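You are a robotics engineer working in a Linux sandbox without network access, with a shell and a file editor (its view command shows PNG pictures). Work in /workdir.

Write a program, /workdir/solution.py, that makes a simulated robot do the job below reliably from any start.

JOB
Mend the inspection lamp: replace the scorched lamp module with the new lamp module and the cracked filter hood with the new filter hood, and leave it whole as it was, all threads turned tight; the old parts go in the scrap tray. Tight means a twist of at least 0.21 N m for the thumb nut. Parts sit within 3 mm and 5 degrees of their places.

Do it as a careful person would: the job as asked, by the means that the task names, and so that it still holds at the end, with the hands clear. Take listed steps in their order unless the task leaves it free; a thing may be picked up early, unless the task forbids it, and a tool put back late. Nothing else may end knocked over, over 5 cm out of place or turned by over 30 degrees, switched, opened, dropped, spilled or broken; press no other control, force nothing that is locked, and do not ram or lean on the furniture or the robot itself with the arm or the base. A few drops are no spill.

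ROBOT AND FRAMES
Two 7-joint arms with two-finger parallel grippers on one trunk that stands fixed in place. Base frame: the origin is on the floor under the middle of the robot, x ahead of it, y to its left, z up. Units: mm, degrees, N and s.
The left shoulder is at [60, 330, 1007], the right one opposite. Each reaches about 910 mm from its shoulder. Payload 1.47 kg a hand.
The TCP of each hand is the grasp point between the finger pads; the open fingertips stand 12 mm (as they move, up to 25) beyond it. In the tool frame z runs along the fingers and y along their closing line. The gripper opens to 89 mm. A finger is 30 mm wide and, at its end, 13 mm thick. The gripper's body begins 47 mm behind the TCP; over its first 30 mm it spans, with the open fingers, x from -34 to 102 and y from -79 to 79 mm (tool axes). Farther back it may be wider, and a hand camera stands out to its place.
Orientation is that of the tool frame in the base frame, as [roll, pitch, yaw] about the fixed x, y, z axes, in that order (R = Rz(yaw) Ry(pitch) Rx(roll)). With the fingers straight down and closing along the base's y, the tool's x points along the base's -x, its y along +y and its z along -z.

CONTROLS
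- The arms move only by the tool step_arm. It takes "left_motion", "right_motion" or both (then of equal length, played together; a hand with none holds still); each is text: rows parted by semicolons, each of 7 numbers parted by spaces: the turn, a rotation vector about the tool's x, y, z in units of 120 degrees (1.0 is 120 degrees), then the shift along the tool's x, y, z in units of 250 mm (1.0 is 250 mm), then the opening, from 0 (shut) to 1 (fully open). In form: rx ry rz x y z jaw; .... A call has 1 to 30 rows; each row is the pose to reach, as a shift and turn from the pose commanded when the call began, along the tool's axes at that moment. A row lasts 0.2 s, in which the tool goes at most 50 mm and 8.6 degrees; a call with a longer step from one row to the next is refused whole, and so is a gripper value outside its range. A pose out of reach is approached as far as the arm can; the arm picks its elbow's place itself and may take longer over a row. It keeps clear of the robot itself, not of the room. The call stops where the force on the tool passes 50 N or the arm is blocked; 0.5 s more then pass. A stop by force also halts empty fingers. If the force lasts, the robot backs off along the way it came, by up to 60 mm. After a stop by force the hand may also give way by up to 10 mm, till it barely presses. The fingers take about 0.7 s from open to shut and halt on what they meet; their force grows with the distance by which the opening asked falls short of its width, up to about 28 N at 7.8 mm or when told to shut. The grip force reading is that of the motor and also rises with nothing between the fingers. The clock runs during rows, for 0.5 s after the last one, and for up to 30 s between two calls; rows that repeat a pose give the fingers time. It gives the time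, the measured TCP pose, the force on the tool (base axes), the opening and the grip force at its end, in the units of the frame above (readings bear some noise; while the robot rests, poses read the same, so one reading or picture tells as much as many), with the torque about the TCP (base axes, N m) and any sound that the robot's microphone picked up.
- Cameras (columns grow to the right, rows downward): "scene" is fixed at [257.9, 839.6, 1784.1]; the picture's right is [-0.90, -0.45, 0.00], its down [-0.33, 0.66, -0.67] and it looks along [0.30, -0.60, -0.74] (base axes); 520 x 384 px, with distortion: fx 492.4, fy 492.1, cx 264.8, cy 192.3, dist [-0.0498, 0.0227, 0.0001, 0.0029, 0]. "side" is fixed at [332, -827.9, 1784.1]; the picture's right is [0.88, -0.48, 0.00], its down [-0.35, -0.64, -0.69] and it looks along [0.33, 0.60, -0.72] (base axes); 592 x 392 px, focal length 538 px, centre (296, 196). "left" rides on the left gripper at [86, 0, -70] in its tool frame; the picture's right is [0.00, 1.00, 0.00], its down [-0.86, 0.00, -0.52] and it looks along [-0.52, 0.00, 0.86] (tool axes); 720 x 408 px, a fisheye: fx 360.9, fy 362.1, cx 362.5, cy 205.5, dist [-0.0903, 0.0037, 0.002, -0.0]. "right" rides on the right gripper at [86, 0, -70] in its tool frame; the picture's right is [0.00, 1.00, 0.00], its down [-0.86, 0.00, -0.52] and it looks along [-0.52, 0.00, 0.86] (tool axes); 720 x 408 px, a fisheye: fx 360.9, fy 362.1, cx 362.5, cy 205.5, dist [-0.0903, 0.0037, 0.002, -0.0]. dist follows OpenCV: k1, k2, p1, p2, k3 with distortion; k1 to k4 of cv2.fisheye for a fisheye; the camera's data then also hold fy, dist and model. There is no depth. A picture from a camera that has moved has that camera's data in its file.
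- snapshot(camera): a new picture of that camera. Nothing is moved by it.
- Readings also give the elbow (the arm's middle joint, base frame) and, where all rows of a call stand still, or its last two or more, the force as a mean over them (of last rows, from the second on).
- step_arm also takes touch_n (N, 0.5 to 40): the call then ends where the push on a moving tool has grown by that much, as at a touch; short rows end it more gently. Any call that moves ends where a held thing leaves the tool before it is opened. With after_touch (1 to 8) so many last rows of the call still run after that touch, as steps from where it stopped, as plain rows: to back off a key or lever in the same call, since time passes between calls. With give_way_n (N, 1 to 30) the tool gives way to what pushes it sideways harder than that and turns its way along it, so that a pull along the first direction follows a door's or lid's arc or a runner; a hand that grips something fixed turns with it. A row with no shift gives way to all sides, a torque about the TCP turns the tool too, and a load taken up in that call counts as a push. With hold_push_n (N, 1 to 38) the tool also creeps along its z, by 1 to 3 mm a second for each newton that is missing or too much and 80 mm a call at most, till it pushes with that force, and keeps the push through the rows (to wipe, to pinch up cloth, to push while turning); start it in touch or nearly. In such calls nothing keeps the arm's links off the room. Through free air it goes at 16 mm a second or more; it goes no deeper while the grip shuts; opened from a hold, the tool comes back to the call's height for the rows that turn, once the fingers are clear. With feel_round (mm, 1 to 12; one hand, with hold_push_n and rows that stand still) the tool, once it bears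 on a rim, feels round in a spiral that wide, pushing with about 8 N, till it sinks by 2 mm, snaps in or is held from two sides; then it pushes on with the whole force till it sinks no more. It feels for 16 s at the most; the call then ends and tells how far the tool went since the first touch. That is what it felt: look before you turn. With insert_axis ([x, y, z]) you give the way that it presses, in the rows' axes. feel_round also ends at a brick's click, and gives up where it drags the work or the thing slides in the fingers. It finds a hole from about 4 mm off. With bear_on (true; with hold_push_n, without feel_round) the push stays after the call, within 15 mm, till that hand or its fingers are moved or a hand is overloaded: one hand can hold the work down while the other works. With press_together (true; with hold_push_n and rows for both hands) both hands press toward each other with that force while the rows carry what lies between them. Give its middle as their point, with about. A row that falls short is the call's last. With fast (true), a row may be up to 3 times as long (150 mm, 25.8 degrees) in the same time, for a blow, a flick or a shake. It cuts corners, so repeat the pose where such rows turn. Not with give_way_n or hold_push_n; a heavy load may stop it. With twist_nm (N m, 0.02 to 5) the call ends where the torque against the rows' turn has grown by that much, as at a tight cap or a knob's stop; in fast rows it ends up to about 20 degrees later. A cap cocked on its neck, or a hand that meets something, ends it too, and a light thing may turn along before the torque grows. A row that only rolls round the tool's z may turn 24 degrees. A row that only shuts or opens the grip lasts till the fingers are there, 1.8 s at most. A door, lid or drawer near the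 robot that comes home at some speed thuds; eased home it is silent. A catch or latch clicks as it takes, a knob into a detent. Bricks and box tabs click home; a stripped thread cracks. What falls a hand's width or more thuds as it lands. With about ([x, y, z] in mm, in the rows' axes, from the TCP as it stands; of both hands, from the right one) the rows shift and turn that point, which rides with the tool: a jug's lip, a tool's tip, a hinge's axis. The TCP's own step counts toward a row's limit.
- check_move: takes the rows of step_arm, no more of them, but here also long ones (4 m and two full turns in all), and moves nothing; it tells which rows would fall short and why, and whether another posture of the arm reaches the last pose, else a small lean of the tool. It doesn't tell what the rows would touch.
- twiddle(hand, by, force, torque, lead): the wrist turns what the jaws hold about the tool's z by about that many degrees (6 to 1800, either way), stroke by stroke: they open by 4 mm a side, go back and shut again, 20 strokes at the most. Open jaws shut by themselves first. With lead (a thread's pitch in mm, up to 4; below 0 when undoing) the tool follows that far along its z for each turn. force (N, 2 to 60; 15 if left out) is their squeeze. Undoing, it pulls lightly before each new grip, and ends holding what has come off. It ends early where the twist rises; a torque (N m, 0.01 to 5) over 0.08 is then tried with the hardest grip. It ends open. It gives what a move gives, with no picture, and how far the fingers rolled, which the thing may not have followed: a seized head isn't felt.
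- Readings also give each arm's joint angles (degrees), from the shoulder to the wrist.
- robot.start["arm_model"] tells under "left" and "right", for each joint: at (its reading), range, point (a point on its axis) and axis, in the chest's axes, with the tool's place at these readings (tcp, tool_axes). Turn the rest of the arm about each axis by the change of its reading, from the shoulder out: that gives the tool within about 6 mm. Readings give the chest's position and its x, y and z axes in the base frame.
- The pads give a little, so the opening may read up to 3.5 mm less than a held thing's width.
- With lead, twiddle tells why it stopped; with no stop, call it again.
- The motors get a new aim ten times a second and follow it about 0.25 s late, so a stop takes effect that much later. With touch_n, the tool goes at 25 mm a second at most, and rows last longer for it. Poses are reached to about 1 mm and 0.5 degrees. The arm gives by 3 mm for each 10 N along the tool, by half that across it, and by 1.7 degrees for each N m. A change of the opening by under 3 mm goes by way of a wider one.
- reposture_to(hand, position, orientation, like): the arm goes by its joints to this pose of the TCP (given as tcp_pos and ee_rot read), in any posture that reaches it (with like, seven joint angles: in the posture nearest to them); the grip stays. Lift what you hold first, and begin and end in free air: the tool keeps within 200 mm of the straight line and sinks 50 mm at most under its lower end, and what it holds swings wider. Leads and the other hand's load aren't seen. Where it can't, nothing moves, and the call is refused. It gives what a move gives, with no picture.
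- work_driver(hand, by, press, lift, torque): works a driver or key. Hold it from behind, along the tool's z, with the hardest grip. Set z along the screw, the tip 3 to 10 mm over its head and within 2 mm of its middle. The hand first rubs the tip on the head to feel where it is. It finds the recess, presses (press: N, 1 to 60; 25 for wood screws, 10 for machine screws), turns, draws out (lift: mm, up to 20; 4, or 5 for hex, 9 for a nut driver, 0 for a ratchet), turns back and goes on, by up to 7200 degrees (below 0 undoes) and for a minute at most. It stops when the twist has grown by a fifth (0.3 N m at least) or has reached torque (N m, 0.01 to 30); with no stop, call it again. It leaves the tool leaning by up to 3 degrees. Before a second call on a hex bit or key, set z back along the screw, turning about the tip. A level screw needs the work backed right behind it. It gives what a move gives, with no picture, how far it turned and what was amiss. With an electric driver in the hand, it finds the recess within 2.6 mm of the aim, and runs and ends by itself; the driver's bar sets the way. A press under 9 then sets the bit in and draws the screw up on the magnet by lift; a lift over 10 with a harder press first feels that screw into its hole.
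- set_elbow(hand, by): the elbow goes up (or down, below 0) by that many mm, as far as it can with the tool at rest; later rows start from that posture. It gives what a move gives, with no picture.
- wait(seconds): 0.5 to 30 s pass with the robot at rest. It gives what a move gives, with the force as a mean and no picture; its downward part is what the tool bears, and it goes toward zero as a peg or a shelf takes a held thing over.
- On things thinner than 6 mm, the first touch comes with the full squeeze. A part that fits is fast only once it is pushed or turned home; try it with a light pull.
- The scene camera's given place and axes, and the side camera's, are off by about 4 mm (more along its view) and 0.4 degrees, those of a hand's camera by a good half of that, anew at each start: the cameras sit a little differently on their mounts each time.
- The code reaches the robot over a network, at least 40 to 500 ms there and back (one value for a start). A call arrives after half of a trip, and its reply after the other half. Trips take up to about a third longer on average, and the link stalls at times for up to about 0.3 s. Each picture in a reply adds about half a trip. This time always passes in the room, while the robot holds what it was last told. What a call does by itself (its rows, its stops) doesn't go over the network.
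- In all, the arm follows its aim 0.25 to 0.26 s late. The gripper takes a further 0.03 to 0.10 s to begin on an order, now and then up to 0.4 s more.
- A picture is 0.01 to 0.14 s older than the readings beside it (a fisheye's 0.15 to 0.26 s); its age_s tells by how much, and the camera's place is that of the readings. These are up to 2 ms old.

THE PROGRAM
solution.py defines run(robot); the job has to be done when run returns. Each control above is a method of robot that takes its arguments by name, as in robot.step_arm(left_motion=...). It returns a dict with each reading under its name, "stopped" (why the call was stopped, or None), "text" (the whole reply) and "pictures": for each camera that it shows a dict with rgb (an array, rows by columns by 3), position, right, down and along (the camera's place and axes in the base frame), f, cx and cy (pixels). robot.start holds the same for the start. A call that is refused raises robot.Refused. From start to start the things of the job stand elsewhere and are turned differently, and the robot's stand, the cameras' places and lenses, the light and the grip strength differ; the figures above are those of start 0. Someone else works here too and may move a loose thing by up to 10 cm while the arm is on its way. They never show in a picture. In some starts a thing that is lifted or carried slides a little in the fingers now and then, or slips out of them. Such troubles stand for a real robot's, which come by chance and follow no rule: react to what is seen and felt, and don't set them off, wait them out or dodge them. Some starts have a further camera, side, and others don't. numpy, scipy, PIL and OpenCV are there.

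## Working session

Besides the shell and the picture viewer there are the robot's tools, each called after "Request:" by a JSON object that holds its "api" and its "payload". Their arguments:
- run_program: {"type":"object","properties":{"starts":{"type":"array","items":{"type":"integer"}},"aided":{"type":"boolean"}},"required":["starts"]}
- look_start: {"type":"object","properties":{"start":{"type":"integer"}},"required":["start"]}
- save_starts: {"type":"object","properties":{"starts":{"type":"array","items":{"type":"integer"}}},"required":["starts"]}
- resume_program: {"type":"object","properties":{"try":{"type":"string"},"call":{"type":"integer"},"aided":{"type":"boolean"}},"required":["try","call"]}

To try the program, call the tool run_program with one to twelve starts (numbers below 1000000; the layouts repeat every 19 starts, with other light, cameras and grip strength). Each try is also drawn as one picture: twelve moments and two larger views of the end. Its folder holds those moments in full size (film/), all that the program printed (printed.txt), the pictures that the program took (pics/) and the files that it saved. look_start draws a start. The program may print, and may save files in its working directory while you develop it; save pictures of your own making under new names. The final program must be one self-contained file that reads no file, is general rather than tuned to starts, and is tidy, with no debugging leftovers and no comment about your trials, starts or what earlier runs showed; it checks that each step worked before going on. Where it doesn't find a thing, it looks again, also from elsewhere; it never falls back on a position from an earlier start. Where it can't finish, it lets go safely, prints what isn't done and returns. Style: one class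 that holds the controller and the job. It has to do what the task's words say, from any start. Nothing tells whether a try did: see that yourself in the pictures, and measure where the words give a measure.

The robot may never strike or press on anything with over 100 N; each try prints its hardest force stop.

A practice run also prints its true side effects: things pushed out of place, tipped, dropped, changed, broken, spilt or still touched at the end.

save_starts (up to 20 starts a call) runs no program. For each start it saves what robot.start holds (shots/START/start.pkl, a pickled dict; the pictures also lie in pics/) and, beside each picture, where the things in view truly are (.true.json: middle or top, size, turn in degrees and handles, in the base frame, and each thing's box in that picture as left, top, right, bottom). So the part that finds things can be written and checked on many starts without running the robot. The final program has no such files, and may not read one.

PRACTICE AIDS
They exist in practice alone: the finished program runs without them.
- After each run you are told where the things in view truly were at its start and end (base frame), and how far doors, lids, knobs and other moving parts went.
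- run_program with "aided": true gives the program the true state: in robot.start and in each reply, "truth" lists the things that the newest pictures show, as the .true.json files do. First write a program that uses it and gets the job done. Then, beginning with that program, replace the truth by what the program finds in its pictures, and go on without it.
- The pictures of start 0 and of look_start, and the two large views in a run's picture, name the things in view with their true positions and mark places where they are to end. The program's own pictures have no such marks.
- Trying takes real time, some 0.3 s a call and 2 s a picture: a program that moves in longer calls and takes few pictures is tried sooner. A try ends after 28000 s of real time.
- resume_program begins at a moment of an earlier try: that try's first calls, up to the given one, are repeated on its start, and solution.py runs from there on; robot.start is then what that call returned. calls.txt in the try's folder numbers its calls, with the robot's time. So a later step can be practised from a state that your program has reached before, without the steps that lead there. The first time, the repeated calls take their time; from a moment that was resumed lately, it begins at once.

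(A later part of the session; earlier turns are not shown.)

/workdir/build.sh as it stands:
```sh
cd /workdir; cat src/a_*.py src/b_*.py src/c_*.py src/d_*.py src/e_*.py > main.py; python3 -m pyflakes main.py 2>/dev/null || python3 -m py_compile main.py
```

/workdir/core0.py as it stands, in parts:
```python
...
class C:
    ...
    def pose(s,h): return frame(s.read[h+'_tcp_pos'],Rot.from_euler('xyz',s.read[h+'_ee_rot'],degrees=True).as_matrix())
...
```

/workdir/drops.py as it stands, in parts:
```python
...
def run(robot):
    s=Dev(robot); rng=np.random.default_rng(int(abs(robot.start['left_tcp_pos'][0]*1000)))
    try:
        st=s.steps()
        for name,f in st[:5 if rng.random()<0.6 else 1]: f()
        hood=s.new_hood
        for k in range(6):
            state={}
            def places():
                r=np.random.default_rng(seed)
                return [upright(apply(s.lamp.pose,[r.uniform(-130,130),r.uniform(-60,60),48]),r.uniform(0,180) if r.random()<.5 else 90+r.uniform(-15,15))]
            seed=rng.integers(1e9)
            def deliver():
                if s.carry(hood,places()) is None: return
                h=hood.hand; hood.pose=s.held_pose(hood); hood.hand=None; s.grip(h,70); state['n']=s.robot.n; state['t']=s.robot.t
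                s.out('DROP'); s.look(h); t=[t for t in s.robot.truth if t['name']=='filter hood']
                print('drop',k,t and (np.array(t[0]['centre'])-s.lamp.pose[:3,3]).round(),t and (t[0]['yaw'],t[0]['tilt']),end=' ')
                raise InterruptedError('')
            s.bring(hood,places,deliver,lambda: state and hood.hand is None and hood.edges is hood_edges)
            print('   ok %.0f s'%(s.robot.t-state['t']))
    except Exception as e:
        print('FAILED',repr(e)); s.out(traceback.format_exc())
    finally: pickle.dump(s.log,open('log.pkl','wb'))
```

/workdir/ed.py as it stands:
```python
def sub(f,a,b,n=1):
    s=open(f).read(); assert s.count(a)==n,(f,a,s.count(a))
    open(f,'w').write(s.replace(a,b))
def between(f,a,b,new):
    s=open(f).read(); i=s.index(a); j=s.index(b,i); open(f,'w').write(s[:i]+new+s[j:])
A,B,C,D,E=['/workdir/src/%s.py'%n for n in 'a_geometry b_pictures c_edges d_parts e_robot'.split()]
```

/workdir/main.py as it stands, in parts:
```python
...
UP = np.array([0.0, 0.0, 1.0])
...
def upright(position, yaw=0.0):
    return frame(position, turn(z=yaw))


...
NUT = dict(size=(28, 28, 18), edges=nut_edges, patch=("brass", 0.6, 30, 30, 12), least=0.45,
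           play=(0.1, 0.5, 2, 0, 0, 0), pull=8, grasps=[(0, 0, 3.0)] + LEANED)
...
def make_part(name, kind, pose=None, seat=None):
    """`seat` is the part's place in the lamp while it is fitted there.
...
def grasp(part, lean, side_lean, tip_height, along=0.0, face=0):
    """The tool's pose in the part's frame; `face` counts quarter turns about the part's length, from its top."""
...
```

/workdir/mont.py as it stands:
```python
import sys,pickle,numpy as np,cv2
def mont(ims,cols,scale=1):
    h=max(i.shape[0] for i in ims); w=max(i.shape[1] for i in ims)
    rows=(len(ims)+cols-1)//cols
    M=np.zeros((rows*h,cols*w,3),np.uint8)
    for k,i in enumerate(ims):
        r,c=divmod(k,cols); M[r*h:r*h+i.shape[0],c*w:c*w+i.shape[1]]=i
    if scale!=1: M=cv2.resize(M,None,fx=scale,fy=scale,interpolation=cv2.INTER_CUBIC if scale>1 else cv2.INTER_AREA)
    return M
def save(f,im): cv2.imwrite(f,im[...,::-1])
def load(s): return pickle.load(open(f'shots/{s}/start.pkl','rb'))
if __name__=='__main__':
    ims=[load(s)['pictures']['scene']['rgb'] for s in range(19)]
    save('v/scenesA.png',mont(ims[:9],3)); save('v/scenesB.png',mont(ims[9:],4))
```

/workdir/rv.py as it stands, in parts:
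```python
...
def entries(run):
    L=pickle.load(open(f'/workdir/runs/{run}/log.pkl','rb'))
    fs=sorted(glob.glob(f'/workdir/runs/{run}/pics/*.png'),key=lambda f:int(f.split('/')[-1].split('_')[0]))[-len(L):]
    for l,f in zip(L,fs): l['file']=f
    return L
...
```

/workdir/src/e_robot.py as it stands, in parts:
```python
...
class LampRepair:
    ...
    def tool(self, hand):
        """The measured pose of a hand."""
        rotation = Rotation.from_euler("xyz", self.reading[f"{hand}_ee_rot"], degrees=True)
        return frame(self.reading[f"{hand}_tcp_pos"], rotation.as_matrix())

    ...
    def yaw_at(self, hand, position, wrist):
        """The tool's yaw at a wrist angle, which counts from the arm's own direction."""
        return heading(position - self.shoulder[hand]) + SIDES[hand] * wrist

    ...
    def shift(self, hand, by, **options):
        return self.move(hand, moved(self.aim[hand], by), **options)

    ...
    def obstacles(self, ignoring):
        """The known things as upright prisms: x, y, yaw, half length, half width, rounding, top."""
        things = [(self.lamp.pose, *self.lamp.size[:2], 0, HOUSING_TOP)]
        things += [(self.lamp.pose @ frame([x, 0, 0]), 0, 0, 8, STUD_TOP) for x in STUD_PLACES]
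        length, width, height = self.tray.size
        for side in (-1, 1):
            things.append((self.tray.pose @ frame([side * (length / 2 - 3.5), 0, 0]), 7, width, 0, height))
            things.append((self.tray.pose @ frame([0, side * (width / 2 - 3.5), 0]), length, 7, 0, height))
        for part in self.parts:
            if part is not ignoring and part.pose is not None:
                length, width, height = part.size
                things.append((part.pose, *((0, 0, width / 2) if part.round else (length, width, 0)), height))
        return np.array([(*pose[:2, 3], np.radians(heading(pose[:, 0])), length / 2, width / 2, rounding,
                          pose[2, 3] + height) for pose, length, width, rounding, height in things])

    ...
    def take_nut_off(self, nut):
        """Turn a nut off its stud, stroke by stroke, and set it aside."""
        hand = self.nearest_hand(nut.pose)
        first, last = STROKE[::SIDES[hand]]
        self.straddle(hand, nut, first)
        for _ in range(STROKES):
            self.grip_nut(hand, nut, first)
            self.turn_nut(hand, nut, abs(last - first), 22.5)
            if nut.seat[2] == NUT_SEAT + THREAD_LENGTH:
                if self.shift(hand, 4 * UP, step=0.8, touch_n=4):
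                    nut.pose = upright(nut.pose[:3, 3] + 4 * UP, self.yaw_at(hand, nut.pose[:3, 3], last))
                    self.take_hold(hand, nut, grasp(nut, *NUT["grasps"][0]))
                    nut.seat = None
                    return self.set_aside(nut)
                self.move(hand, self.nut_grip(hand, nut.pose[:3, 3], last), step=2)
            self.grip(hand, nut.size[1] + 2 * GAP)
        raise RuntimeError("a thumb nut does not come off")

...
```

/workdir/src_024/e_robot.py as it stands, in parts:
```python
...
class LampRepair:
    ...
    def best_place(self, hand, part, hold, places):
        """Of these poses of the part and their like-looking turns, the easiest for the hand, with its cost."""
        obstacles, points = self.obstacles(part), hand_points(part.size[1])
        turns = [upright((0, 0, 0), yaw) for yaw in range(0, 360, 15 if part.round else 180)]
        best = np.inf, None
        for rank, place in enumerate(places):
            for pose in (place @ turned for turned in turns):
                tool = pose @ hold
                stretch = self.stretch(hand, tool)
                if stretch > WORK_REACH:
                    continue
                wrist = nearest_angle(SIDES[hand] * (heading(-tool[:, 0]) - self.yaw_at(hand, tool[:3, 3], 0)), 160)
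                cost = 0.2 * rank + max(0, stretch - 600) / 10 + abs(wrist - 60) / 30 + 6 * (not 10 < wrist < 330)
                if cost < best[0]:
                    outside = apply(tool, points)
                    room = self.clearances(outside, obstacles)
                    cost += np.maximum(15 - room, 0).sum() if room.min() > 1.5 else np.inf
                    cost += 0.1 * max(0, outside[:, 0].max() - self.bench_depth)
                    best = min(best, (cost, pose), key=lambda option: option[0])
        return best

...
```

Request:
{"api": "run_program", "payload": {"starts": [14,3,8,16,10,2], "aided": true}}

```text
start 14: the program ran to its end; ended at 225 s after 127 calls; force stops 0; side effects: none; picture: runs/026_start14/film.png
truly, at the start (base frame, mm): filter hood middle [706.0, 308.0, 751.0], turned -15.0 degrees; lamp module middle [513.0, 86.0, 751.0], turned -61.0 degrees; thumb nut middle [630.0, 163.0, 819.0], turned -90.0 degrees; thumb nut middle [630.0, -33.0, 819.0], turned -90.0 degrees; cracked filter hood middle [630.0, 65.0, 799.0], turned -90.0 degrees; tray top [626.0, -181.0, 744.0], turned -101.0 degrees; scrap tray middle [626.0, -181.0, 752.0], turned -101.0 degrees; lamp housing middle [630.0, 65.0, 782.0], turned -90.0 degrees
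truly, at the end (base frame, mm): filter hood middle [706.0, 308.0, 751.0], turned -15.0 degrees; lamp module middle [513.0, 86.0, 751.0], turned -61.0 degrees; thumb nut middle [630.0, 163.0, 819.0], turned -90.0 degrees; thumb nut middle [630.0, -33.0, 819.0], turned -90.0 degrees; cracked filter hood middle [630.0, 65.0, 799.0], turned -90.0 degrees; tray top [626.0, -181.0, 744.0], turned -101.0 degrees; blue last forepart middle [596.0, 545.0, 751.0], turned -180.0 degrees; orange instep block middle [755.0, 545.0, 763.0], turned -180.0 degrees; yellow last heel middle [679.0, 635.0, 774.0], turned 180.0 degrees; lamp housing middle [630.0, 65.0, 782.0], turned -90.0 degrees; yellow instep block middle [759.0, 630.0, 763.0], turned -180.0 degrees
no hand can take the new hood from where it seems to be
no hand can take the new hood from where it seems to be
no hand can take the new hood from where it seems to be
no hand can take the new hood from where it seems to be
no hand can take the new hood from where it seems to be
no hand can take the new hood from where it seems to be
no hand can take the new hood from where it seems to be
no hand can take the new hood from where it seems to be
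no hand can take the new hood from where it seems to be
no hand can take the new hood from where it seems to be
no hand can take the new hood from where it seems to be
no hand can take the new hood from where it seems to be
FAILED RuntimeError('the new hood could not be brought to its place')

start 3: the program ran to its end; ended at 328 s after 179 calls; force stops 0; side effects: ul nut1 is still touched; picture: runs/026_start3/film.png
truly, at the start (base frame, mm): filter hood middle [521.0, 349.0, 751.0], turned 6.0 degrees; lamp module middle [432.0, 0.0, 751.0], turned -176.0 degrees; thumb nut middle [530.0, 113.0, 819.0], turned -90.0 degrees; thumb nut middle [530.0, -83.0, 819.0], turned -90.0 degrees; cracked filter hood middle [530.0, 15.0, 799.0], turned -90.0 degrees; tray top [552.0, -243.0, 744.0], turned -76.0 degrees; lamp housing middle [530.0, 15.0, 782.0], turned -90.0 degrees; scrap tray middle [552.0, -243.0, 752.0], turned -76.0 degrees; blue last forepart middle [496.0, 495.0, 751.0], turned -180.0 degrees
truly, at the end (base frame, mm): filter hood middle [521.0, 349.0, 751.0], turned 6.0 degrees; lamp module middle [432.0, 0.0, 751.0], turned -176.0 degrees; thumb nut middle [431.0, 115.0, 749.0], turned -76.0 degrees; thumb nut middle [531.0, -83.0, 829.0], turned 178.0 degrees; cracked filter hood middle [530.0, 15.0, 799.0], turned -90.0 degrees; tray top [552.0, -243.0, 744.0], turned -76.0 degrees; lamp housing middle [530.0, 15.0, 782.0], turned -90.0 degrees; scrap tray middle [552.0, -243.0, 752.0], turned -76.0 degrees; blue last forepart middle [496.0, 495.0, 751.0], turned -180.0 degrees; yellow last heel middle [579.0, 585.0, 774.0], turned -180.0 degrees; lamp leaflet middle [907.0, 52.0, 873.0], turned -84.0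 degrees; green last forepart middle [501.0, 670.0, 751.0], turned -180.0 degrees; orange instep block middle [655.0, 495.0, 763.0], turned -180.0 degrees
FAILED RuntimeError('the thumb nut could not be brought to its place')

start 8: the program ran to its end; ended at 192 s after 127 calls; force stops 0; side effects: none; picture: runs/026_start8/film.png
truly, at the start (base frame, mm): filter hood middle [437.0, 227.0, 751.0], turned -11.0 degrees; lamp module middle [605.0, -85.0, 751.0], turned 65.0 degrees; thumb nut middle [480.0, 13.0, 819.0], turned -90.0 degrees; thumb nut middle [480.0, -183.0, 819.0], turned -90.0 degrees; cracked filter hood middle [480.0, -85.0, 799.0], turned -90.0 degrees; tray top [505.0, -323.0, 744.0], turned -82.0 degrees; scrap tray middle [505.0, -323.0, 752.0], turned -82.0 degrees; lamp housing middle [480.0, -85.0, 782.0], turned -90.0 degrees; lamp leaflet middle [812.0, -120.0, 873.0], turned -102.0 degrees; blue last forepart middle [446.0, 395.0, 751.0], turned -180.0 degrees
truly, at the end (base frame, mm): filter hood middle [437.0, 227.0, 751.0], turned -11.0 degrees; lamp module middle [605.0, -85.0, 751.0], turned 65.0 degrees; thumb nut middle [480.0, 13.0, 819.0], turned -90.0 degrees; thumb nut middle [480.0, -183.0, 819.0], turned -90.0 degrees; cracked filter hood middle [480.0, -85.0, 799.0], turned -90.0 degrees; tray top [505.0, -323.0, 744.0], turned -82.0 degrees; blue last forepart middle [446.0, 395.0, 751.0], turned -180.0 degrees; scrap tray middle [505.0, -323.0, 752.0], turned -82.0 degrees; yellow last heel middle [529.0, 485.0, 774.0], turned -180.0 degrees; orange instep block middle [605.0, 395.0, 763.0], turned -180.0 degrees; green last forepart middle [452.0, 570.0, 751.0], turned -180.0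 degrees
no hand can take the new hood from where it seems to be
no hand can take the new hood from where it seems to be
no hand can take the new hood from where it seems to be
no hand can take the new hood from where it seems to be
no hand can take the new hood from where it seems to be
no hand can take the new hood from where it seems to be
no hand can take the new hood from where it seems to be
no hand can take the new hood from where it seems to be
no hand can take the new hood from where it seems to be
no hand can take the new hood from where it seems to be
no hand can take the new hood from where it seems to be
no hand can take the new hood from where it seems to be
FAILED RuntimeError('the new hood could not be brought to its place')

start 16: the program ran to its end; ended at 182 s after 128 calls; force stops 0; side effects: none; picture: runs/026_start16/film.png
truly, at the start (base frame, mm): filter hood middle [481.0, 173.0, 751.0], turned 103.0 degrees; lamp module middle [612.0, -20.0, 751.0], turned 133.0 degrees; thumb nut middle [530.0, -37.0, 819.0], turned -90.0 degrees; thumb nut middle [530.0, -233.0, 819.0], turned -90.0 degrees; cracked filter hood middle [530.0, -135.0, 799.0], turned -90.0 degrees; tray top [536.0, -345.0, 744.0], turned -88.0 degrees; lamp housing middle [530.0, -135.0, 782.0], turned -90.0 degrees; scrap tray middle [536.0, -345.0, 752.0], turned -88.0 degrees; blue last forepart middle [496.0, 345.0, 751.0], turned -180.0 degrees
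truly, at the end (base frame, mm): filter hood middle [481.0, 173.0, 751.0], turned 103.0 degrees; lamp module middle [612.0, -20.0, 751.0], turned 133.0 degrees; thumb nut middle [530.0, -37.0, 819.0], turned -90.0 degrees; thumb nut middle [530.0, -233.0, 819.0], turned -90.0 degrees; cracked filter hood middle [530.0, -135.0, 799.0], turned -90.0 degrees; tray top [536.0, -345.0, 744.0], turned -88.0 degrees; blue last forepart middle [496.0, 345.0, 751.0], turned -180.0 degrees; scrap tray middle [536.0, -345.0, 752.0], turned -88.0 degrees; yellow last heel middle [579.0, 435.0, 774.0], turned -180.0 degrees; orange instep block middle [655.0, 345.0, 763.0], turned -180.0 degrees; green last forepart middle [502.0, 520.0, 751.0], turned -180.0 degrees
no hand can take the new hood from where it seems to be
no hand can take the new hood from where it seems to be
no hand can take the new hood from where it seems to be
no hand can take the new hood from where it seems to be
no hand can take the new hood from where it seems to be
no hand can take the new hood from where it seems to be
no hand can take the new hood from where it seems to be
no hand can take the new hood from where it seems to be
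no hand can take the new hood from where it seems to be
no hand can take the new hood from where it seems to be
no hand can take the new hood from where it seems to be
no hand can take the new hood from where it seems to be
FAILED RuntimeError('the new hood could not be brought to its place')

start 10: the program ran to its end; ended at 190 s after 128 calls; force stops 0; side effects: none; picture: runs/026_start10/film.png
truly, at the start (base frame, mm): filter hood middle [569.0, 230.0, 751.0], turned 32.0 degrees; lamp module middle [666.0, 83.0, 751.0], turned -123.0 degrees; thumb nut middle [580.0, 113.0, 819.0], turned -90.0 degrees; thumb nut middle [580.0, -83.0, 819.0], turned -90.0 degrees; cracked filter hood middle [580.0, 15.0, 799.0], turned -90.0 degrees; tray top [600.0, -204.0, 744.0], turned -84.0 degrees; scrap tray middle [600.0, -204.0, 752.0], turned -84.0 degrees; lamp housing middle [580.0, 15.0, 782.0], turned -90.0 degrees; blue last forepart middle [546.0, 495.0, 751.0], turned -180.0 degrees
truly, at the end (base frame, mm): filter hood middle [569.0, 230.0, 751.0], turned 32.0 degrees; lamp module middle [666.0, 83.0, 751.0], turned -123.0 degrees; thumb nut middle [580.0, 113.0, 819.0], turned -90.0 degrees; thumb nut middle [580.0, -83.0, 819.0], turned -90.0 degrees; cracked filter hood middle [580.0, 15.0, 799.0], turned -90.0 degrees; tray top [600.0, -204.0, 744.0], turned -84.0 degrees; blue last forepart middle [546.0, 495.0, 751.0], turned -180.0 degrees; lamp housing middle [580.0, 15.0, 782.0], turned -90.0 degrees; yellow last heel middle [629.0, 585.0, 774.0], turned -180.0 degrees; orange instep block middle [705.0, 495.0, 763.0], turned -180.0 degrees
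no hand can take the new hood from where it seems to be
no hand can take the new hood from where it seems to be
no hand can take the new hood from where it seems to be
no hand can take the new hood from where it seems to be
no hand can take the new hood from where it seems to be
no hand can take the new hood from where it seems to be
no hand can take the new hood from where it seems to be
no hand can take the new hood from where it seems to be
no hand can take the new hood from where it seems to be
no hand can take the new hood from where it seems to be
no hand can take the new hood from where it seems to be
no hand can take the new hood from where it seems to be
FAILED RuntimeError('the new hood could not be brought to its place')

start 2: the program ran to its end; ended at 227 s after 127 calls; force stops 0; side effects: none; picture: runs/026_start2/film.png
truly, at the start (base frame, mm): filter hood middle [581.0, 97.0, 751.0], turned -148.0 degrees; lamp module middle [583.0, -77.0, 751.0], turned 39.0 degrees; thumb nut middle [480.0, -37.0, 819.0], turned -90.0 degrees; thumb nut middle [480.0, -233.0, 819.0], turned -90.0 degrees; cracked filter hood middle [480.0, -135.0, 799.0], turned -90.0 degrees; tray top [523.0, -393.0, 744.0], turned -86.0 degrees; lamp housing middle [480.0, -135.0, 782.0], turned -90.0 degrees; scrap tray middle [523.0, -393.0, 752.0], turned -86.0 degrees; blue last forepart middle [446.0, 345.0, 751.0], turned -180.0 degrees
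truly, at the end (base frame, mm): filter hood middle [581.0, 97.0, 751.0], turned -148.0 degrees; lamp module middle [583.0, -77.0, 751.0], turned 39.0 degrees; thumb nut middle [480.0, -37.0, 819.0], turned -90.0 degrees; thumb nut middle [480.0, -233.0, 819.0], turned -90.0 degrees; cracked filter hood middle [480.0, -135.0, 799.0], turned -90.0 degrees; tray top [523.0, -393.0, 744.0], turned -86.0 degrees; scrap tray middle [523.0, -393.0, 752.0], turned -86.0 degrees; blue last forepart middle [446.0, 345.0, 751.0], turned -180.0 degrees; orange instep block middle [605.0, 345.0, 763.0], turned -180.0 degrees; yellow last heel middle [529.0, 435.0, 774.0], turned -180.0 degrees; lamp housing middle [480.0, -135.0, 782.0], turned -90.0 degrees; yellow instep block middle [609.0, 430.0, 763.0], turned -180.0 degrees
no hand can take the new hood from where it seems to be
no hand can take the new hood from where it seems to be
no hand can take the new hood from where it seems to be
no hand can take the new hood from where it seems to be
no hand can take the new hood from where it seems to be
no hand can take the new hood from where it seems to be
no hand can take the new hood from where it seems to be
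no hand can take the new hood from where it seems to be
no hand can take the new hood from where it seems to be
no hand can take the new hood from where it seems to be
no hand can take the new hood from where it seems to be
no hand can take the new hood from where it seems to be
FAILED RuntimeError('the new hood could not be brought to its place')
```

```bash
cd /workdir && grep -v "^ *[0-9.]*    \. " runs/026_start3/trace.txt | tail -50 | head -24 | cut -c1-170; grep -v "^ *[0-9.]*    \. " runs/026_start10/trace.txt | sed -n 8,24p | cut -c1-170; grep -n "def best_place" -A22 src/e_robot.py
```

```text
 327.5 >table_places thumb nut
 327.5 <table_places  thumb nut at [530.  -83.3 829.3] err [-0.  -1.3 10.3] tilt 0/0 hold [-1.3  0.  26. ] 
 327.5 >lay_on_table thumb nut
 327.5 <lay_on_table None thumb nut at [530.  -83.3 829.3] err [-0.  -1.3 10.3] tilt 0/0 hold [-1.3  0.  26. ] 
 327.5 >table_places thumb nut
 327.5 <table_places  thumb nut at [530.  -83.3 829.3] err [-0.  -1.3 10.3] tilt 0/0 hold [-1.3  0.  26. ] 
 327.5 >lay_on_table thumb nut
 327.5 <lay_on_table None thumb nut at [530.  -83.3 829.3] err [-0.  -1.3 10.3] tilt 0/0 hold [-1.3  0.  26. ] 
 327.5 >table_places thumb nut
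 327.5 <table_places  thumb nut at [530.  -83.3 829.3] err [-0.  -1.3 10.3] tilt 0/0 hold [-1.3  0.  26. ] 
 327.5 >lay_on_table thumb nut
 327.5 <lay_on_table None thumb nut at [530.  -83.3 829.3] err [-0.  -1.3 10.3] tilt 0/0 hold [-1.3  0.  26. ] 
 327.5 >table_places thumb nut
 327.5 <table_places  thumb nut at [530.  -83.3 829.3] err [-0.  -1.3 10.3] tilt 0/0 hold [-1.3  0.  26. ] 
 327.5 >lay_on_table thumb nut
 327.5 <lay_on_table None thumb nut at [530.  -83.3 829.3] err [-0.  -1.3 10.3] tilt 0/0 hold [-1.3  0.  26. ] 
 327.5 >table_places thumb nut
 327.5 <table_places  thumb nut at [530.  -83.3 829.3] err [-0.  -1.3 10.3] tilt 0/0 hold [-1.3  0.  26. ] 
 327.5 >lay_on_table thumb nut
 327.5 <lay_on_table None thumb nut at [530.  -83.3 829.3] err [-0.  -1.3 10.3] tilt 0/0 hold [-1.3  0.  26. ] 
 327.5 >table_places thumb nut
 327.5 <table_places  thumb nut at [530.  -83.3 829.3] err [-0.  -1.3 10.3] tilt 0/0 hold [-1.3  0.  26. ] 
 327.5 >lay_on_table thumb nut
 327.5 <lay_on_table None thumb nut at [530.  -83.3 829.3] err [-0.  -1.3 10.3] tilt 0/0 hold [-1.3  0.  26. ] 
 100.0 <identify True new hood at [569.7 229.7 750.5] err [ 0.7 -0.3 -0.5] tilt 0/0 dyaw -0.4 24 37] [0.18 28] [0.32 48] [0.32 48] [0.30 45]
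 100.0 <identify True new module at [665.5  82.5 750.5] err [-0.5 -0.5 -0.5] tilt 0/0 2 48] [0.32 48] [0.30 45] [0.56 163] [0.54 159]
 100.0 >fetch new hood
 100.0  plan None 0.1s
 100.0 >table_places new hood
 100.0 <table_places  new hood at [569.7 229.7 750.5] err [ 0.7 -0.3 -0.5] tilt 0/0 dyaw -0.4 
 100.0  plan None 0.0s
 100.0 >search new hood
 114.1 <track True lamp at [580.2  15.9 782. ] err [ 0.2  0.9 -0. ] tilt 0/0 dyaw 0.2 83] [0.96 386] [0.95 383] [0.96 386] [0.95 383]
 114.1 <identify True new hood at [569.1 230.5 750.5] err [ 0.1  0.5 -0.5] tilt 0/0 dyaw -0.3 51] [0.97 147] [0.97 148] [0.97 148] [0.97 148]
 114.1 <search None new hood at [569.1 230.5 750.5] err [ 0.1  0.5 -0.5] tilt 0/0 dyaw -0.3 
 114.1 <fetch False new hood at [569.1 230.5 750.5] err [ 0.1  0.5 -0.5] tilt 0/0 dyaw -0.3 
 114.1 >fetch new hood
 114.1  plan None 0.1s
 114.1 >table_places new hood
 114.1 <table_places  new hood at [569.1 230.5 750.5] err [ 0.1  0.5 -0.5] tilt 0/0 dyaw -0.3 
 114.1  plan None 0.1s
416:    def best_place(self, hand, part, hold, places):
417-        """Of these poses of the part and their like-looking turns, the easiest for the hand, with its cost."""
418-        obstacles, points = self.obstacles(part), hand_points(span(part, hold))
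419-        turns = [upright((0, 0, 0), yaw) for yaw in range(0, 360, 15 if part.round else 180)]
420-        best = np.inf, None
421-        for rank, place in enumerate(places):
422-            for pose in (place @ turned for turned in turns):
423-                tool = pose @ hold
424-                stretch = self.stretch(hand, tool)
425-                if stretch > WORK_REACH or tilt(tool @ frame(rotation=FINGERS_DOWN)) > 45:
426-                    continue
427-                wrist = nearest_angle(SIDES[hand] * (heading(-tool[:, 0]) - self.yaw_at(hand, tool[:3, 3], 0)), 160)
428-                cost = 0.2 * rank + max(0, stretch - 600) / 10 + abs(wrist - 60) / 30 + 6 * (not 10 < wrist < 330)
429-                if cost < best[0]:
430-                    outside = apply(tool, points)
431-                    room = self.clearances(outside, obstacles)
432-                    cost += np.maximum(15 - room, 0).sum() if min(*room, outside[:, 2].min() - self.table) > 1.5 else np.inf
433-                    cost += 0.1 * max(0, outside[:, 0].max() - self.bench_depth)
434-                    best = min(best, (cost, pose), key=lambda option: option[0])
435-        return best
436-
437-    def plan(self, part, pose, places, grasps):
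438-        """The hand, the turned pose and the grasp that best take the part from the pose, to one of any places given."""
```

```bash
cd /workdir && grep "    \. " runs/026_start3/trace.txt | tail -14 | cut -c1-150; python3 -c "
from main import *
print(grasp(make_part('n',NUT),0,0,3)[:3,3])"
```

```text
 304.5    . 166 r n=12  z=843.8 w=28.0 F=[-2.1  2.   1.4] Mz=0.01   q=[ -36   61   83  108  -64   76 -111]
 305.5    . 167 r n=1  z=842.9 w=42.5 F=[0.1 0.  0.5] Mz=0.00   q=[ -36   61   83  108  -64   75 -111]
 308.7    . 168 r n=12  z=844.4 w=42.5 F=[0.1 0.6 0.2] Mz=-0.02   q=[-14  28  46 111 -25  51 137]
 309.5    . 169 r n=1  z=844.4 w=42.5 F=[ 0.1 -0.2 -0.4] Mz=-0.02   q=[-14  28  46 112 -25  51 137]
 310.7    . 170 r n=1  z=844.3 w=28.2 F=[-1.6  0.8  0.3] Mz=-0.02   q=[-14  28  46 112 -25  51 137]
 313.8    . 171 r n=12  z=845.4 w=28.2 F=[-1.9  3.1  2.3] Mz=-0.01   q=[ -36   61   83  108  -64   76 -111]
 315.1    . 172 r n=6 {'touch_n': 4} z=845.4 w=28.2 F=[-0.4  0.8 -0.3] Mz=0.02 stopped in row 4 (right hand): the force on the tool changed by as muc 
 315.9    . 173 r n=1  z=845.4 w=28.2 F=[-3.7  2.4  1.6] Mz=0.04   q=[ -36   61   83  107  -64   76 -111]
 317.3    . 174 r n=1  z=845.4 w=42.1 F=[-0.4  0.7 -0.3] Mz=-0.01   q=[ -36   61   83  107  -64   76 -111]
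 320.4    . 175 r n=12  z=845.0 w=42.1 F=[ 0.2 -0.4  0.6] Mz=0.04   q=[-13  27  45 112 -25  51 137]
 321.1    . 176 r n=1  z=843.5 w=42.1 F=[-0.3  0.6  0. ] Mz=0.02   q=[-13  27  45 111 -25  51 137]
 322.7    . 177 r n=1  z=843.4 w=28.0 F=[-3.3 -0.5 -0.2] Mz=0.00   q=[-13  27  45 111 -25  51 137]
 325.7    . 178 r n=12  z=845.0 w=28.0 F=[-3.5  1.9  0.6] Mz=-0.01   q=[ -35   61   83  107  -63   76 -111]
 327.5    . 179 r n=6 {'touch_n': 4} z=846.3 w=28.0 F=[-4.6  2.9 -3.2] Mz=-0.02   q=[ -35   61   83  107  -63   76 -111]
[ 0.          0.         28.17174773]
```

```bash
cd /workdir && python3 - <<'EOF'
from ed import *
sub(E,'''if min(*room, outside[:, 2].min() - self.table) > 1.5 else np.inf''','''if room.min() > 1.5 else np.inf''')
sub(E,'''        for part in self.parts:
            if part is not ignoring and''','''        if ignoring.edges is tipped_edges:
            things.append((self.lamp.pose, 2000, 2000, 0, 0))
        for part in self.parts:
            if part is not ignoring and''')
sub(E,'''                if self.shift(hand, 4 * UP, step=0.8, touch_n=4):
                    nut.pose = upright(nut.pose[:3, 3] + 4 * UP, self.yaw_at(hand, nut.pose[:3, 3], last))
''','''                below = nut.pose[:3, 3] - self.tool(hand)[:3, 3]
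                if self.shift(hand, 10 * UP, step=0.8, touch_n=5):
                    nut.pose = upright(self.tool(hand)[:3, 3] + below, self.yaw_at(hand, nut.pose[:3, 3], last))
''')
sub('drops.py','r.uniform(-60,60),48]','r.uniform(-60,60),110]')
sub('drops.py',"robot.start['left_tcp_pos'][0]*1000","robot.start['pictures']['scene']['rgb'].sum()")
EOF
bash build.sh
```

```text
(no output)
```

Request:
{"api": "run_program", "payload": {"starts": [14,3,8,16,10,2], "aided": true}}

```text
start 14: the program ran to its end; ended at 703 s after 369 calls; force stops 0; side effects: ul hood is still touched; picture: runs/027_start14/film.png
truly, at the start (base frame, mm): filter hood middle [706.0, 308.0, 751.0], turned -15.0 degrees; lamp module middle [513.0, 86.0, 751.0], turned -61.0 degrees; thumb nut middle [630.0, 163.0, 819.0], turned -90.0 degrees; thumb nut middle [630.0, -33.0, 819.0], turned -90.0 degrees; cracked filter hood middle [630.0, 65.0, 799.0], turned -90.0 degrees; tray top [626.0, -181.0, 744.0], turned -101.0 degrees; scrap tray middle [626.0, -181.0, 752.0], turned -101.0 degrees; lamp housing middle [630.0, 65.0, 782.0], turned -90.0 degrees
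truly, at the end (base frame, mm): filter hood middle [589.0, -10.0, 970.0], turned -180.0 degrees; lamp module middle [630.0, 117.0, 789.0], turned -90.0 degrees; lamp module middle [513.0, 86.0, 751.0], turned -61.0 degrees; lamp module middle [630.0, 13.0, 789.0], turned -90.0 degrees; thumb nut middle [529.0, 165.0, 749.0], turned -86.0 degrees; thumb nut middle [530.0, -14.0, 749.0], turned 165.0 degrees; scorched lamp module middle [630.0, 65.0, 789.0], turned -90.0 degrees; cracked filter hood middle [629.0, -166.0, 755.0], turned -11.0 degrees; tray top [626.0, -181.0, 744.0], turned -101.0 degrees; lamp housing middle [630.0, 65.0, 782.0], turned -90.0 degrees; scrap tray middle [626.0, -181.0, 752.0], turned -101.0 degrees; lamp leaflet middle [974.0, 151.0, 873.0], turned -93.0 degrees
drop 0 [-35. 102.  62.] (17.0, 30) 
   ok 68 s
drop 1 [ 94. 261.  12.] (133.0, 0) 
   ok 12 s
drop 2 [148. -40.  12.] (107.0, 180) 
FAILED RuntimeError('the new hood could not be brought to its place')

start 3: the program ran to its end; ended at 967 s after 631 calls; force stops 0; side effects: none; picture: runs/027_start3/film.png
truly, at the start (base frame, mm): filter hood middle [521.0, 349.0, 751.0], turned 6.0 degrees; lamp module middle [432.0, 0.0, 751.0], turned -176.0 degrees; thumb nut middle [530.0, 113.0, 819.0], turned -90.0 degrees; thumb nut middle [530.0, -83.0, 819.0], turned -90.0 degrees; cracked filter hood middle [530.0, 15.0, 799.0], turned -90.0 degrees; tray top [552.0, -243.0, 744.0], turned -76.0 degrees; lamp housing middle [530.0, 15.0, 782.0], turned -90.0 degrees; scrap tray middle [552.0, -243.0, 752.0], turned -76.0 degrees; blue last forepart middle [496.0, 495.0, 751.0], turned -180.0 degrees
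truly, at the end (base frame, mm): filter hood middle [410.0, 174.0, 751.0], turned 90.0 degrees; lamp module middle [353.0, -20.0, 751.0], turned -178.0 degrees; thumb nut middle [530.0, 113.0, 819.0], turned -90.0 degrees; thumb nut middle [530.0, -83.0, 819.0], turned -90.0 degrees; cracked filter hood middle [530.0, 15.0, 799.0], turned -90.0 degrees; tray top [552.0, -243.0, 744.0], turned -76.0 degrees; lamp housing middle [530.0, 15.0, 782.0], turned -90.0 degrees; blue last forepart middle [496.0, 495.0, 751.0], turned -180.0 degrees; scrap tray middle [552.0, -243.0, 752.0], turned -76.0 degrees
drop 0 [ 110. -100.   28.] (-89.0, 171) 
   ok 88 s
the new hood is not where it was
the new hood is not where it was
the new hood is not where it was
the new hood is not where it was
drop 1 [ 98. -33.  46.] (-174.0, 26) 
   ok 61 s
drop 2 [107. -98.  27.] (-108.0, 171) 
   ok 93 s
drop 3 [-3. 29. 81.] (-164.0, 0) 
   ok 52 s
the new hood is not where it was
the new hood is not where it was
the new hood is not where it was
drop 4 [ 4. 68. 90.] (-156.0, 24) 
   ok 138 s
drop 5 [-125.  -19.   11.] (96.0, 180) 
   ok 91 s

start 8: the program ran to its end; ended at 604 s after 379 calls; force stops 0; side effects: none; picture: runs/027_start8/film.png
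truly, at the start (base frame, mm): filter hood middle [437.0, 227.0, 751.0], turned -11.0 degrees; lamp module middle [605.0, -85.0, 751.0], turned 65.0 degrees; thumb nut middle [480.0, 13.0, 819.0], turned -90.0 degrees; thumb nut middle [480.0, -183.0, 819.0], turned -90.0 degrees; cracked filter hood middle [480.0, -85.0, 799.0], turned -90.0 degrees; tray top [505.0, -323.0, 744.0], turned -82.0 degrees; scrap tray middle [505.0, -323.0, 752.0], turned -82.0 degrees; lamp housing middle [480.0, -85.0, 782.0], turned -90.0 degrees; lamp leaflet middle [812.0, -120.0, 873.0], turned -102.0 degrees; blue last forepart middle [446.0, 395.0, 751.0], turned -180.0 degrees
truly, at the end (base frame, mm): filter hood middle [302.0, -202.0, 765.0], turned -79.0 degrees; lamp module middle [480.0, -33.0, 789.0], turned -90.0 degrees; lamp module middle [605.0, -85.0, 751.0], turned 65.0 degrees; lamp module middle [480.0, -137.0, 789.0], turned -90.0 degrees; thumb nut middle [380.0, 16.0, 749.0], turned -75.0 degrees; thumb nut middle [383.0, -186.0, 749.0], turned 161.0 degrees; scorched lamp module middle [480.0, -85.0, 789.0], turned -90.0 degrees; cracked filter hood middle [503.0, -307.0, 755.0], turned -173.0 degrees; tray top [505.0, -323.0, 744.0], turned -82.0 degrees; scrap tray middle [505.0, -323.0, 752.0], turned -82.0 degrees; blue last forepart middle [446.0, 395.0, 751.0], turned -180.0 degrees; lamp housing middle [480.0, -85.0, 782.0], turned -90.0 degrees; orange instep block middle [605.0, 395.0, 763.0], turned -180.0 degrees; yellow last heel middle [529.0, 485.0, 774.0], turned -180.0 degrees
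drop 0 [ 2. 42. 71.] (-94.0, 9) 
   ok 57 s
drop 1 [-178. -117.   26.] (-79.0, 90) 
FAILED RuntimeError('the new hood is nowhere to be seen')

start 16: the program ran to its end; ended at 863 s after 492 calls; force stops 0; side effects: ul hood is still touched; picture: runs/027_start16/film.png
truly, at the start (base frame, mm): filter hood middle [481.0, 173.0, 751.0], turned 103.0 degrees; lamp module middle [612.0, -20.0, 751.0], turned 133.0 degrees; thumb nut middle [530.0, -37.0, 819.0], turned -90.0 degrees; thumb nut middle [530.0, -233.0, 819.0], turned -90.0 degrees; cracked filter hood middle [530.0, -135.0, 799.0], turned -90.0 degrees; tray top [536.0, -345.0, 744.0], turned -88.0 degrees; lamp housing middle [530.0, -135.0, 782.0], turned -90.0 degrees; scrap tray middle [536.0, -345.0, 752.0], turned -88.0 degrees; blue last forepart middle [496.0, 345.0, 751.0], turned -180.0 degrees
truly, at the end (base frame, mm): filter hood middle [489.0, 9.0, 970.0], turned 0.0 degrees; lamp module middle [529.0, -83.0, 789.0], turned -90.0 degrees; lamp module middle [714.0, 19.0, 751.0], turned 97.0 degrees; lamp module middle [529.0, -187.0, 789.0], turned -90.0 degrees; thumb nut middle [429.0, -34.0, 749.0], turned 164.0 degrees; thumb nut middle [408.0, -213.0, 749.0], turned 157.0 degrees; scorched lamp module middle [529.0, -135.0, 789.0], turned -90.0 degrees; cracked filter hood middle [537.0, -359.0, 755.0], turned -178.0 degrees; tray top [536.0, -345.0, 744.0], turned -88.0 degrees; lamp housing middle [529.0, -135.0, 782.0], turned -90.0 degrees; scrap tray middle [536.0, -345.0, 752.0], turned -88.0 degrees; lamp leaflet middle [847.0, -88.0, 873.0], turned -80.0 degrees; blue last forepart middle [496.0, 345.0, 751.0], turned -180.0 degrees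; orange instep block middle [655.0, 345.0, 763.0], turned -180.0 degrees
drop 0 [99. 55. 12.] (114.0, 180) 
drop 0 [98. 30. 12.] (-69.0, 180) 
drop 0 [144.  49.  26.] (92.0, 173) 
drop 0 [] [] 
drop 0 [130.  39.  12.] (94.0, 180) 
drop 0 [123.  30.  12.] (101.0, 180) 
FAILED RuntimeError('the new hood could not be brought to its place')

start 10: the program ran to its end; ended at 1091 s after 656 calls; force stops 0; side effects: none; picture: runs/027_start10/film.png
truly, at the start (base frame, mm): filter hood middle [569.0, 230.0, 751.0], turned 32.0 degrees; lamp module middle [666.0, 83.0, 751.0], turned -123.0 degrees; thumb nut middle [580.0, 113.0, 819.0], turned -90.0 degrees; thumb nut middle [580.0, -83.0, 819.0], turned -90.0 degrees; cracked filter hood middle [580.0, 15.0, 799.0], turned -90.0 degrees; tray top [600.0, -204.0, 744.0], turned -84.0 degrees; scrap tray middle [600.0, -204.0, 752.0], turned -84.0 degrees; lamp housing middle [580.0, 15.0, 782.0], turned -90.0 degrees; blue last forepart middle [546.0, 495.0, 751.0], turned -180.0 degrees
truly, at the end (base frame, mm): filter hood middle [416.0, 23.0, 769.0], turned 91.0 degrees; lamp module middle [580.0, 67.0, 789.0], turned -90.0 degrees; lamp module middle [676.0, 79.0, 751.0], turned -123.0 degrees; lamp module middle [580.0, -37.0, 789.0], turned -90.0 degrees; thumb nut middle [412.0, 122.0, 749.0], turned -87.0 degrees; thumb nut middle [471.0, -63.0, 753.0], turned 166.0 degrees; scorched lamp module middle [580.0, 15.0, 789.0], turned -90.0 degrees; cracked filter hood middle [603.0, -219.0, 755.0], turned -175.0 degrees; tray top [600.0, -204.0, 744.0], turned -84.0 degrees; blue last forepart middle [546.0, 495.0, 751.0], turned -180.0 degrees; lamp housing middle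 [580.0, 15.0, 782.0], turned -90.0 degrees; orange instep block middle [705.0, 495.0, 763.0], turned -180.0 degrees; lamp leaflet middle [893.0, 105.0, 873.0], turned -79.0 degrees; yellow last heel middle [629.0, 585.0, 774.0], turned -180.0 degrees
drop 0 [ 95. -72.  27.] (61.0, 171) 
   ok 88 s
drop 1 [ 58. 108.  49.] (17.0, 27) 
   ok 54 s
drop 2 [-165.   58.   12.] (82.0, 180) 
drop 2 [-136.  108.   28.] (77.0, 168) 
   ok 108 s
drop 3 [-161.  -12.   12.] (68.0, 180) 
drop 3 [-151.   -5.   12.] (74.0, 180) 
drop 3 [-165.    8.   30.] (91.0, 90) 
FAILED RuntimeError('the new hood is nowhere to be seen')

start 2: the program ran to its end; ended at 847 s after 454 calls; force stops 0; side effects: none; picture: runs/027_start2/film.png
truly, at the start (base frame, mm): filter hood middle [581.0, 97.0, 751.0], turned -148.0 degrees; lamp module middle [583.0, -77.0, 751.0], turned 39.0 degrees; thumb nut middle [480.0, -37.0, 819.0], turned -90.0 degrees; thumb nut middle [480.0, -233.0, 819.0], turned -90.0 degrees; cracked filter hood middle [480.0, -135.0, 799.0], turned -90.0 degrees; tray top [523.0, -393.0, 744.0], turned -86.0 degrees; lamp housing middle [480.0, -135.0, 782.0], turned -90.0 degrees; scrap tray middle [523.0, -393.0, 752.0], turned -86.0 degrees; blue last forepart middle [446.0, 345.0, 751.0], turned -180.0 degrees
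truly, at the end (base frame, mm): filter hood middle [397.0, -78.0, 765.0], turned -113.0 degrees; lamp module middle [479.0, -83.0, 789.0], turned -90.0 degrees; lamp module middle [603.0, -74.0, 751.0], turned 36.0 degrees; lamp module middle [479.0, -187.0, 789.0], turned -90.0 degrees; thumb nut middle [381.0, -35.0, 749.0], turned 166.0 degrees; thumb nut middle [380.0, -234.0, 749.0], turned -173.0 degrees; scorched lamp module middle [479.0, -135.0, 789.0], turned -90.0 degrees; cracked filter hood middle [523.0, -378.0, 755.0], turned -176.0 degrees; tray top [523.0, -393.0, 744.0], turned -86.0 degrees; scrap tray middle [523.0, -393.0, 752.0], turned -86.0 degrees; blue last forepart middle [446.0, 345.0, 751.0], turned -180.0 degrees; lamp housing middle [479.0, -135.0, 782.0], turned -90.0 degrees; orange instep block middle [605.0, 345.0, 763.0], turned -180.0 degrees; yellow last heel middle [529.0, 435.0, 774.0], turned -180.0 degrees
drop 0 [-1. 27. 72.] (-174.0, 0) 
   ok 72 s
drop 1 [140. -47.  26.] (-74.0, 90) 
   ok 93 s
drop 2 [-82.  57.  26.] (-113.0, 90) 
FAILED RuntimeError('the new hood is nowhere to be seen')
```

```bash
cd /workdir && grep -n ">set_upright" -A42 runs/027_start14/trace.txt | tail -43 | sed -E 's/\[[01]\.[0-9]+ [0-9]+\] ?//g' | cut -c1-210
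```

```text
358: 641.9 >set_upright new hood
359- 641.9  plan ('left', -73, (-15, 0, 9, -54, 2)) 0.2s
360- 641.9 >close_on new hood
361- 650.8    . 346 l n=30  z=920.3 w=63.9 F=[-0.1  0.   0.1] Mz=0.02   q=[  0  72  78  33 -58  98  92]
362- 653.0    . 347 l n=6  z=888.1 w=63.9 F=[0.2 1.3 1.2] Mz=0.04   q=[ -8  75  77  42 -60  81 139]
363- 654.4 <track True new hood at [778.4  25.4 749.9] err [ 0.4 -0.6 -1.1] tilt 180/179 dyaw 0.0 662] 
364- 659.4    . 350 l n=9 {'touch_n': 5} z=801.9 w=63.9 F=[ 0.2 -0.4 -0.5] Mz=0.00   q=[-11  81  73  49 -61  71 140]
365- 660.8 <track True new hood at [778.3  25.7 749.8] err [ 0.3 -0.3 -1.2] tilt 180/179 dyaw 0.1 660] 
366- 664.4    . 353 l n=10 {'touch_n': 5} z=773.5 w=63.9 F=[ 0.  -0.2 -0.6] Mz=0.02   q=[ -7  84  71  44 -61  70 139]
367- 665.8 <track True new hood at [778.4  25.8 750. ] err [ 0.4 -0.2 -1. ] tilt 180/180 dyaw 0.0 170] 
368- 667.5    . 356 l n=1  z=774.0 w=63.9 F=[ 0.5 -0.1 -0.1] Mz=-0.01   q=[ -7  83  71  44 -61  70 139]
369- 669.2    . 357 l n=1  z=774.5 w=50.3 F=[-0.2  0.8  0. ] Mz=0.01   q=[ -7  83  71  44 -61  70 139]
370- 669.2 <close_on True new hood at [778.4  25.8 750. ] err [ 0.4 -0.2 -1. ] tilt 180/180 dyaw 0.0 
371- 669.2 >lift new hood
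372- 672.1    . 358 l n=10 {'touch_n': 8} z=799.1 w=50.3 F=[-0.2 -0.3 -1. ] Mz=0.01   q=[ -7  82  74  43 -63  74 139]
373- 674.3    . 359 l n=5  z=888.1 w=50.3 F=[ 0.1 -0.4 -0.7] Mz=0.02   q=[ -1  76  74  33 -58  83 136]
374- 675.6 <sits_well True new hood at [778.5  25.3 863.6] err [ 0.5  0.3 -1.4] tilt 180/179 dyaw -0.3 hold [-52.7   0.1  28.6]  108] 
375- 675.6 <lift True new hood at [778.5  25.3 863.6] err [ 0.5  0.3 -1.4] tilt 180/179 dyaw -0.3 hold [-52.7   0.1  28.6] 
376- 675.6 >hand_over new hood
377- 678.0    . 362 l n=5  z=969.4 w=50.3 F=[ 0.4 -0.4 -1.7] Mz=-0.03   q=[ -3  68  74  34 -54  89 138]
378- 685.6    . 363 l n=30  z=968.7 w=50.3 F=[ 0.5  0.  -1.7] Mz=0.00   q=[ -52   40   86  134 -160   40   34]
379- 687.7    . 364 l n=6  z=970.4 w=50.3 F=[-0.2  0.3 -0.4] Mz=0.02   q=[ -49   93   84  107 -170  -18  -16]
380- 693.1    . 365 r n=22  z=968.9 w=88.6 F=[ 0.  -0.2  0.3] Mz=-0.01   q=[-51  58  66 106  51  55 -36]
381- 697.6    . 366 r n=15 {'touch_n': 5} z=970.1 w=88.6 F=[-0.5  0.6  0.3] Mz=-0.01   q=[-44  60  69 106  54  46 -38]
382- 699.6    . 367 r n=1  z=970.1 w=49.6 F=[-0.4 -0.5  0.8] Mz=0.03   q=[-44  60  69 106  54  46 -38]
383- 701.0    . 368 l n=1  z=970.4 w=88.9 F=[ 0.1  0.8 -0.4] Mz=0.00   q=[ -49   93   84  107 -170  -18  -16]
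384- 703.0    . 369 l n=6  z=970.0 w=88.9 F=[ 1.2  1.  -0.3] Mz=0.00   q=[ -63   85   76  115 -151  -27  -34]
385- 703.0 <hand_over None new hood at [589.2 -11.3 969.9] err [-188.8  -36.3  104.9] tilt 180/90 dyaw 72.8 hold [-13.7   0.   28.5] 
386- 703.0 >table_places new hood
387- 703.0 <table_places  new hood at [589.2 -11.3 969.9] err [-188.8  -36.3  104.9] tilt 180/90 dyaw 72.8 hold [-13.7   0.   28.5] 
388- 703.0 >lay_on_table new hood
389- 703.0 <lay_on_table None new hood at [589.2 -11.3 969.9] err [-188.8  -36.3  104.9] tilt 180/90 dyaw 72.8 hold [-13.7   0.   28.5] 
390- 703.0 <set_upright None new hood at [589.2 -11.3 969.9] err [-188.8  -36.3  104.9] tilt 180/90 dyaw 72.8 hold [-13.7   0.   28.5] 
391- 703.0 <fetch False new hood at [589.2 -11.3 969.9] err [-188.8  -36.3  104.9] tilt 180/90 dyaw 72.8 hold [-13.7   0.   28.5] 
392- 703.0 >table_places new hood
393- 703.0 <table_places  new hood at [589.2 -11.3 969.9] err [-188.8  -36.3  104.9] tilt 180/90 dyaw 72.8 hold [-13.7   0.   28.5] 
394- 703.0 >lay_on_table new hood
395- 703.0 <lay_on_table None new hood at [589.2 -11.3 969.9] err [-188.8  -36.3  104.9] tilt 180/90 dyaw 72.8 hold [-13.7   0.   28.5] 
396- 703.0 >table_places new hood
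397- 703.0 <table_places  new hood at [589.2 -11.3 969.9] err [-188.8  -36.3  104.9] tilt 180/90 dyaw 72.8 hold [-13.7   0.   28.5] 
398- 703.0 >lay_on_table new hood
399- 703.0 <lay_on_table None new hood at [589.2 -11.3 969.9] err [-188.8  -36.3  104.9] tilt 180/90 dyaw 72.8 hold [-13.7   0.   28.5] 
400- 703.0 >table_places new hood
```

```bash
cd /workdir && python3 - <<'E'
from rv import *
ims=[]
for r in ('027_start8','027_start10','027_start2'):
    L=entries(r)[-22:]
    for k in (0,3): ims.append(cv2.imread(L[k]['file'])[...,::-1])
save('v/t.png',mont(ims,2))
E
```

```text
(no output)
```

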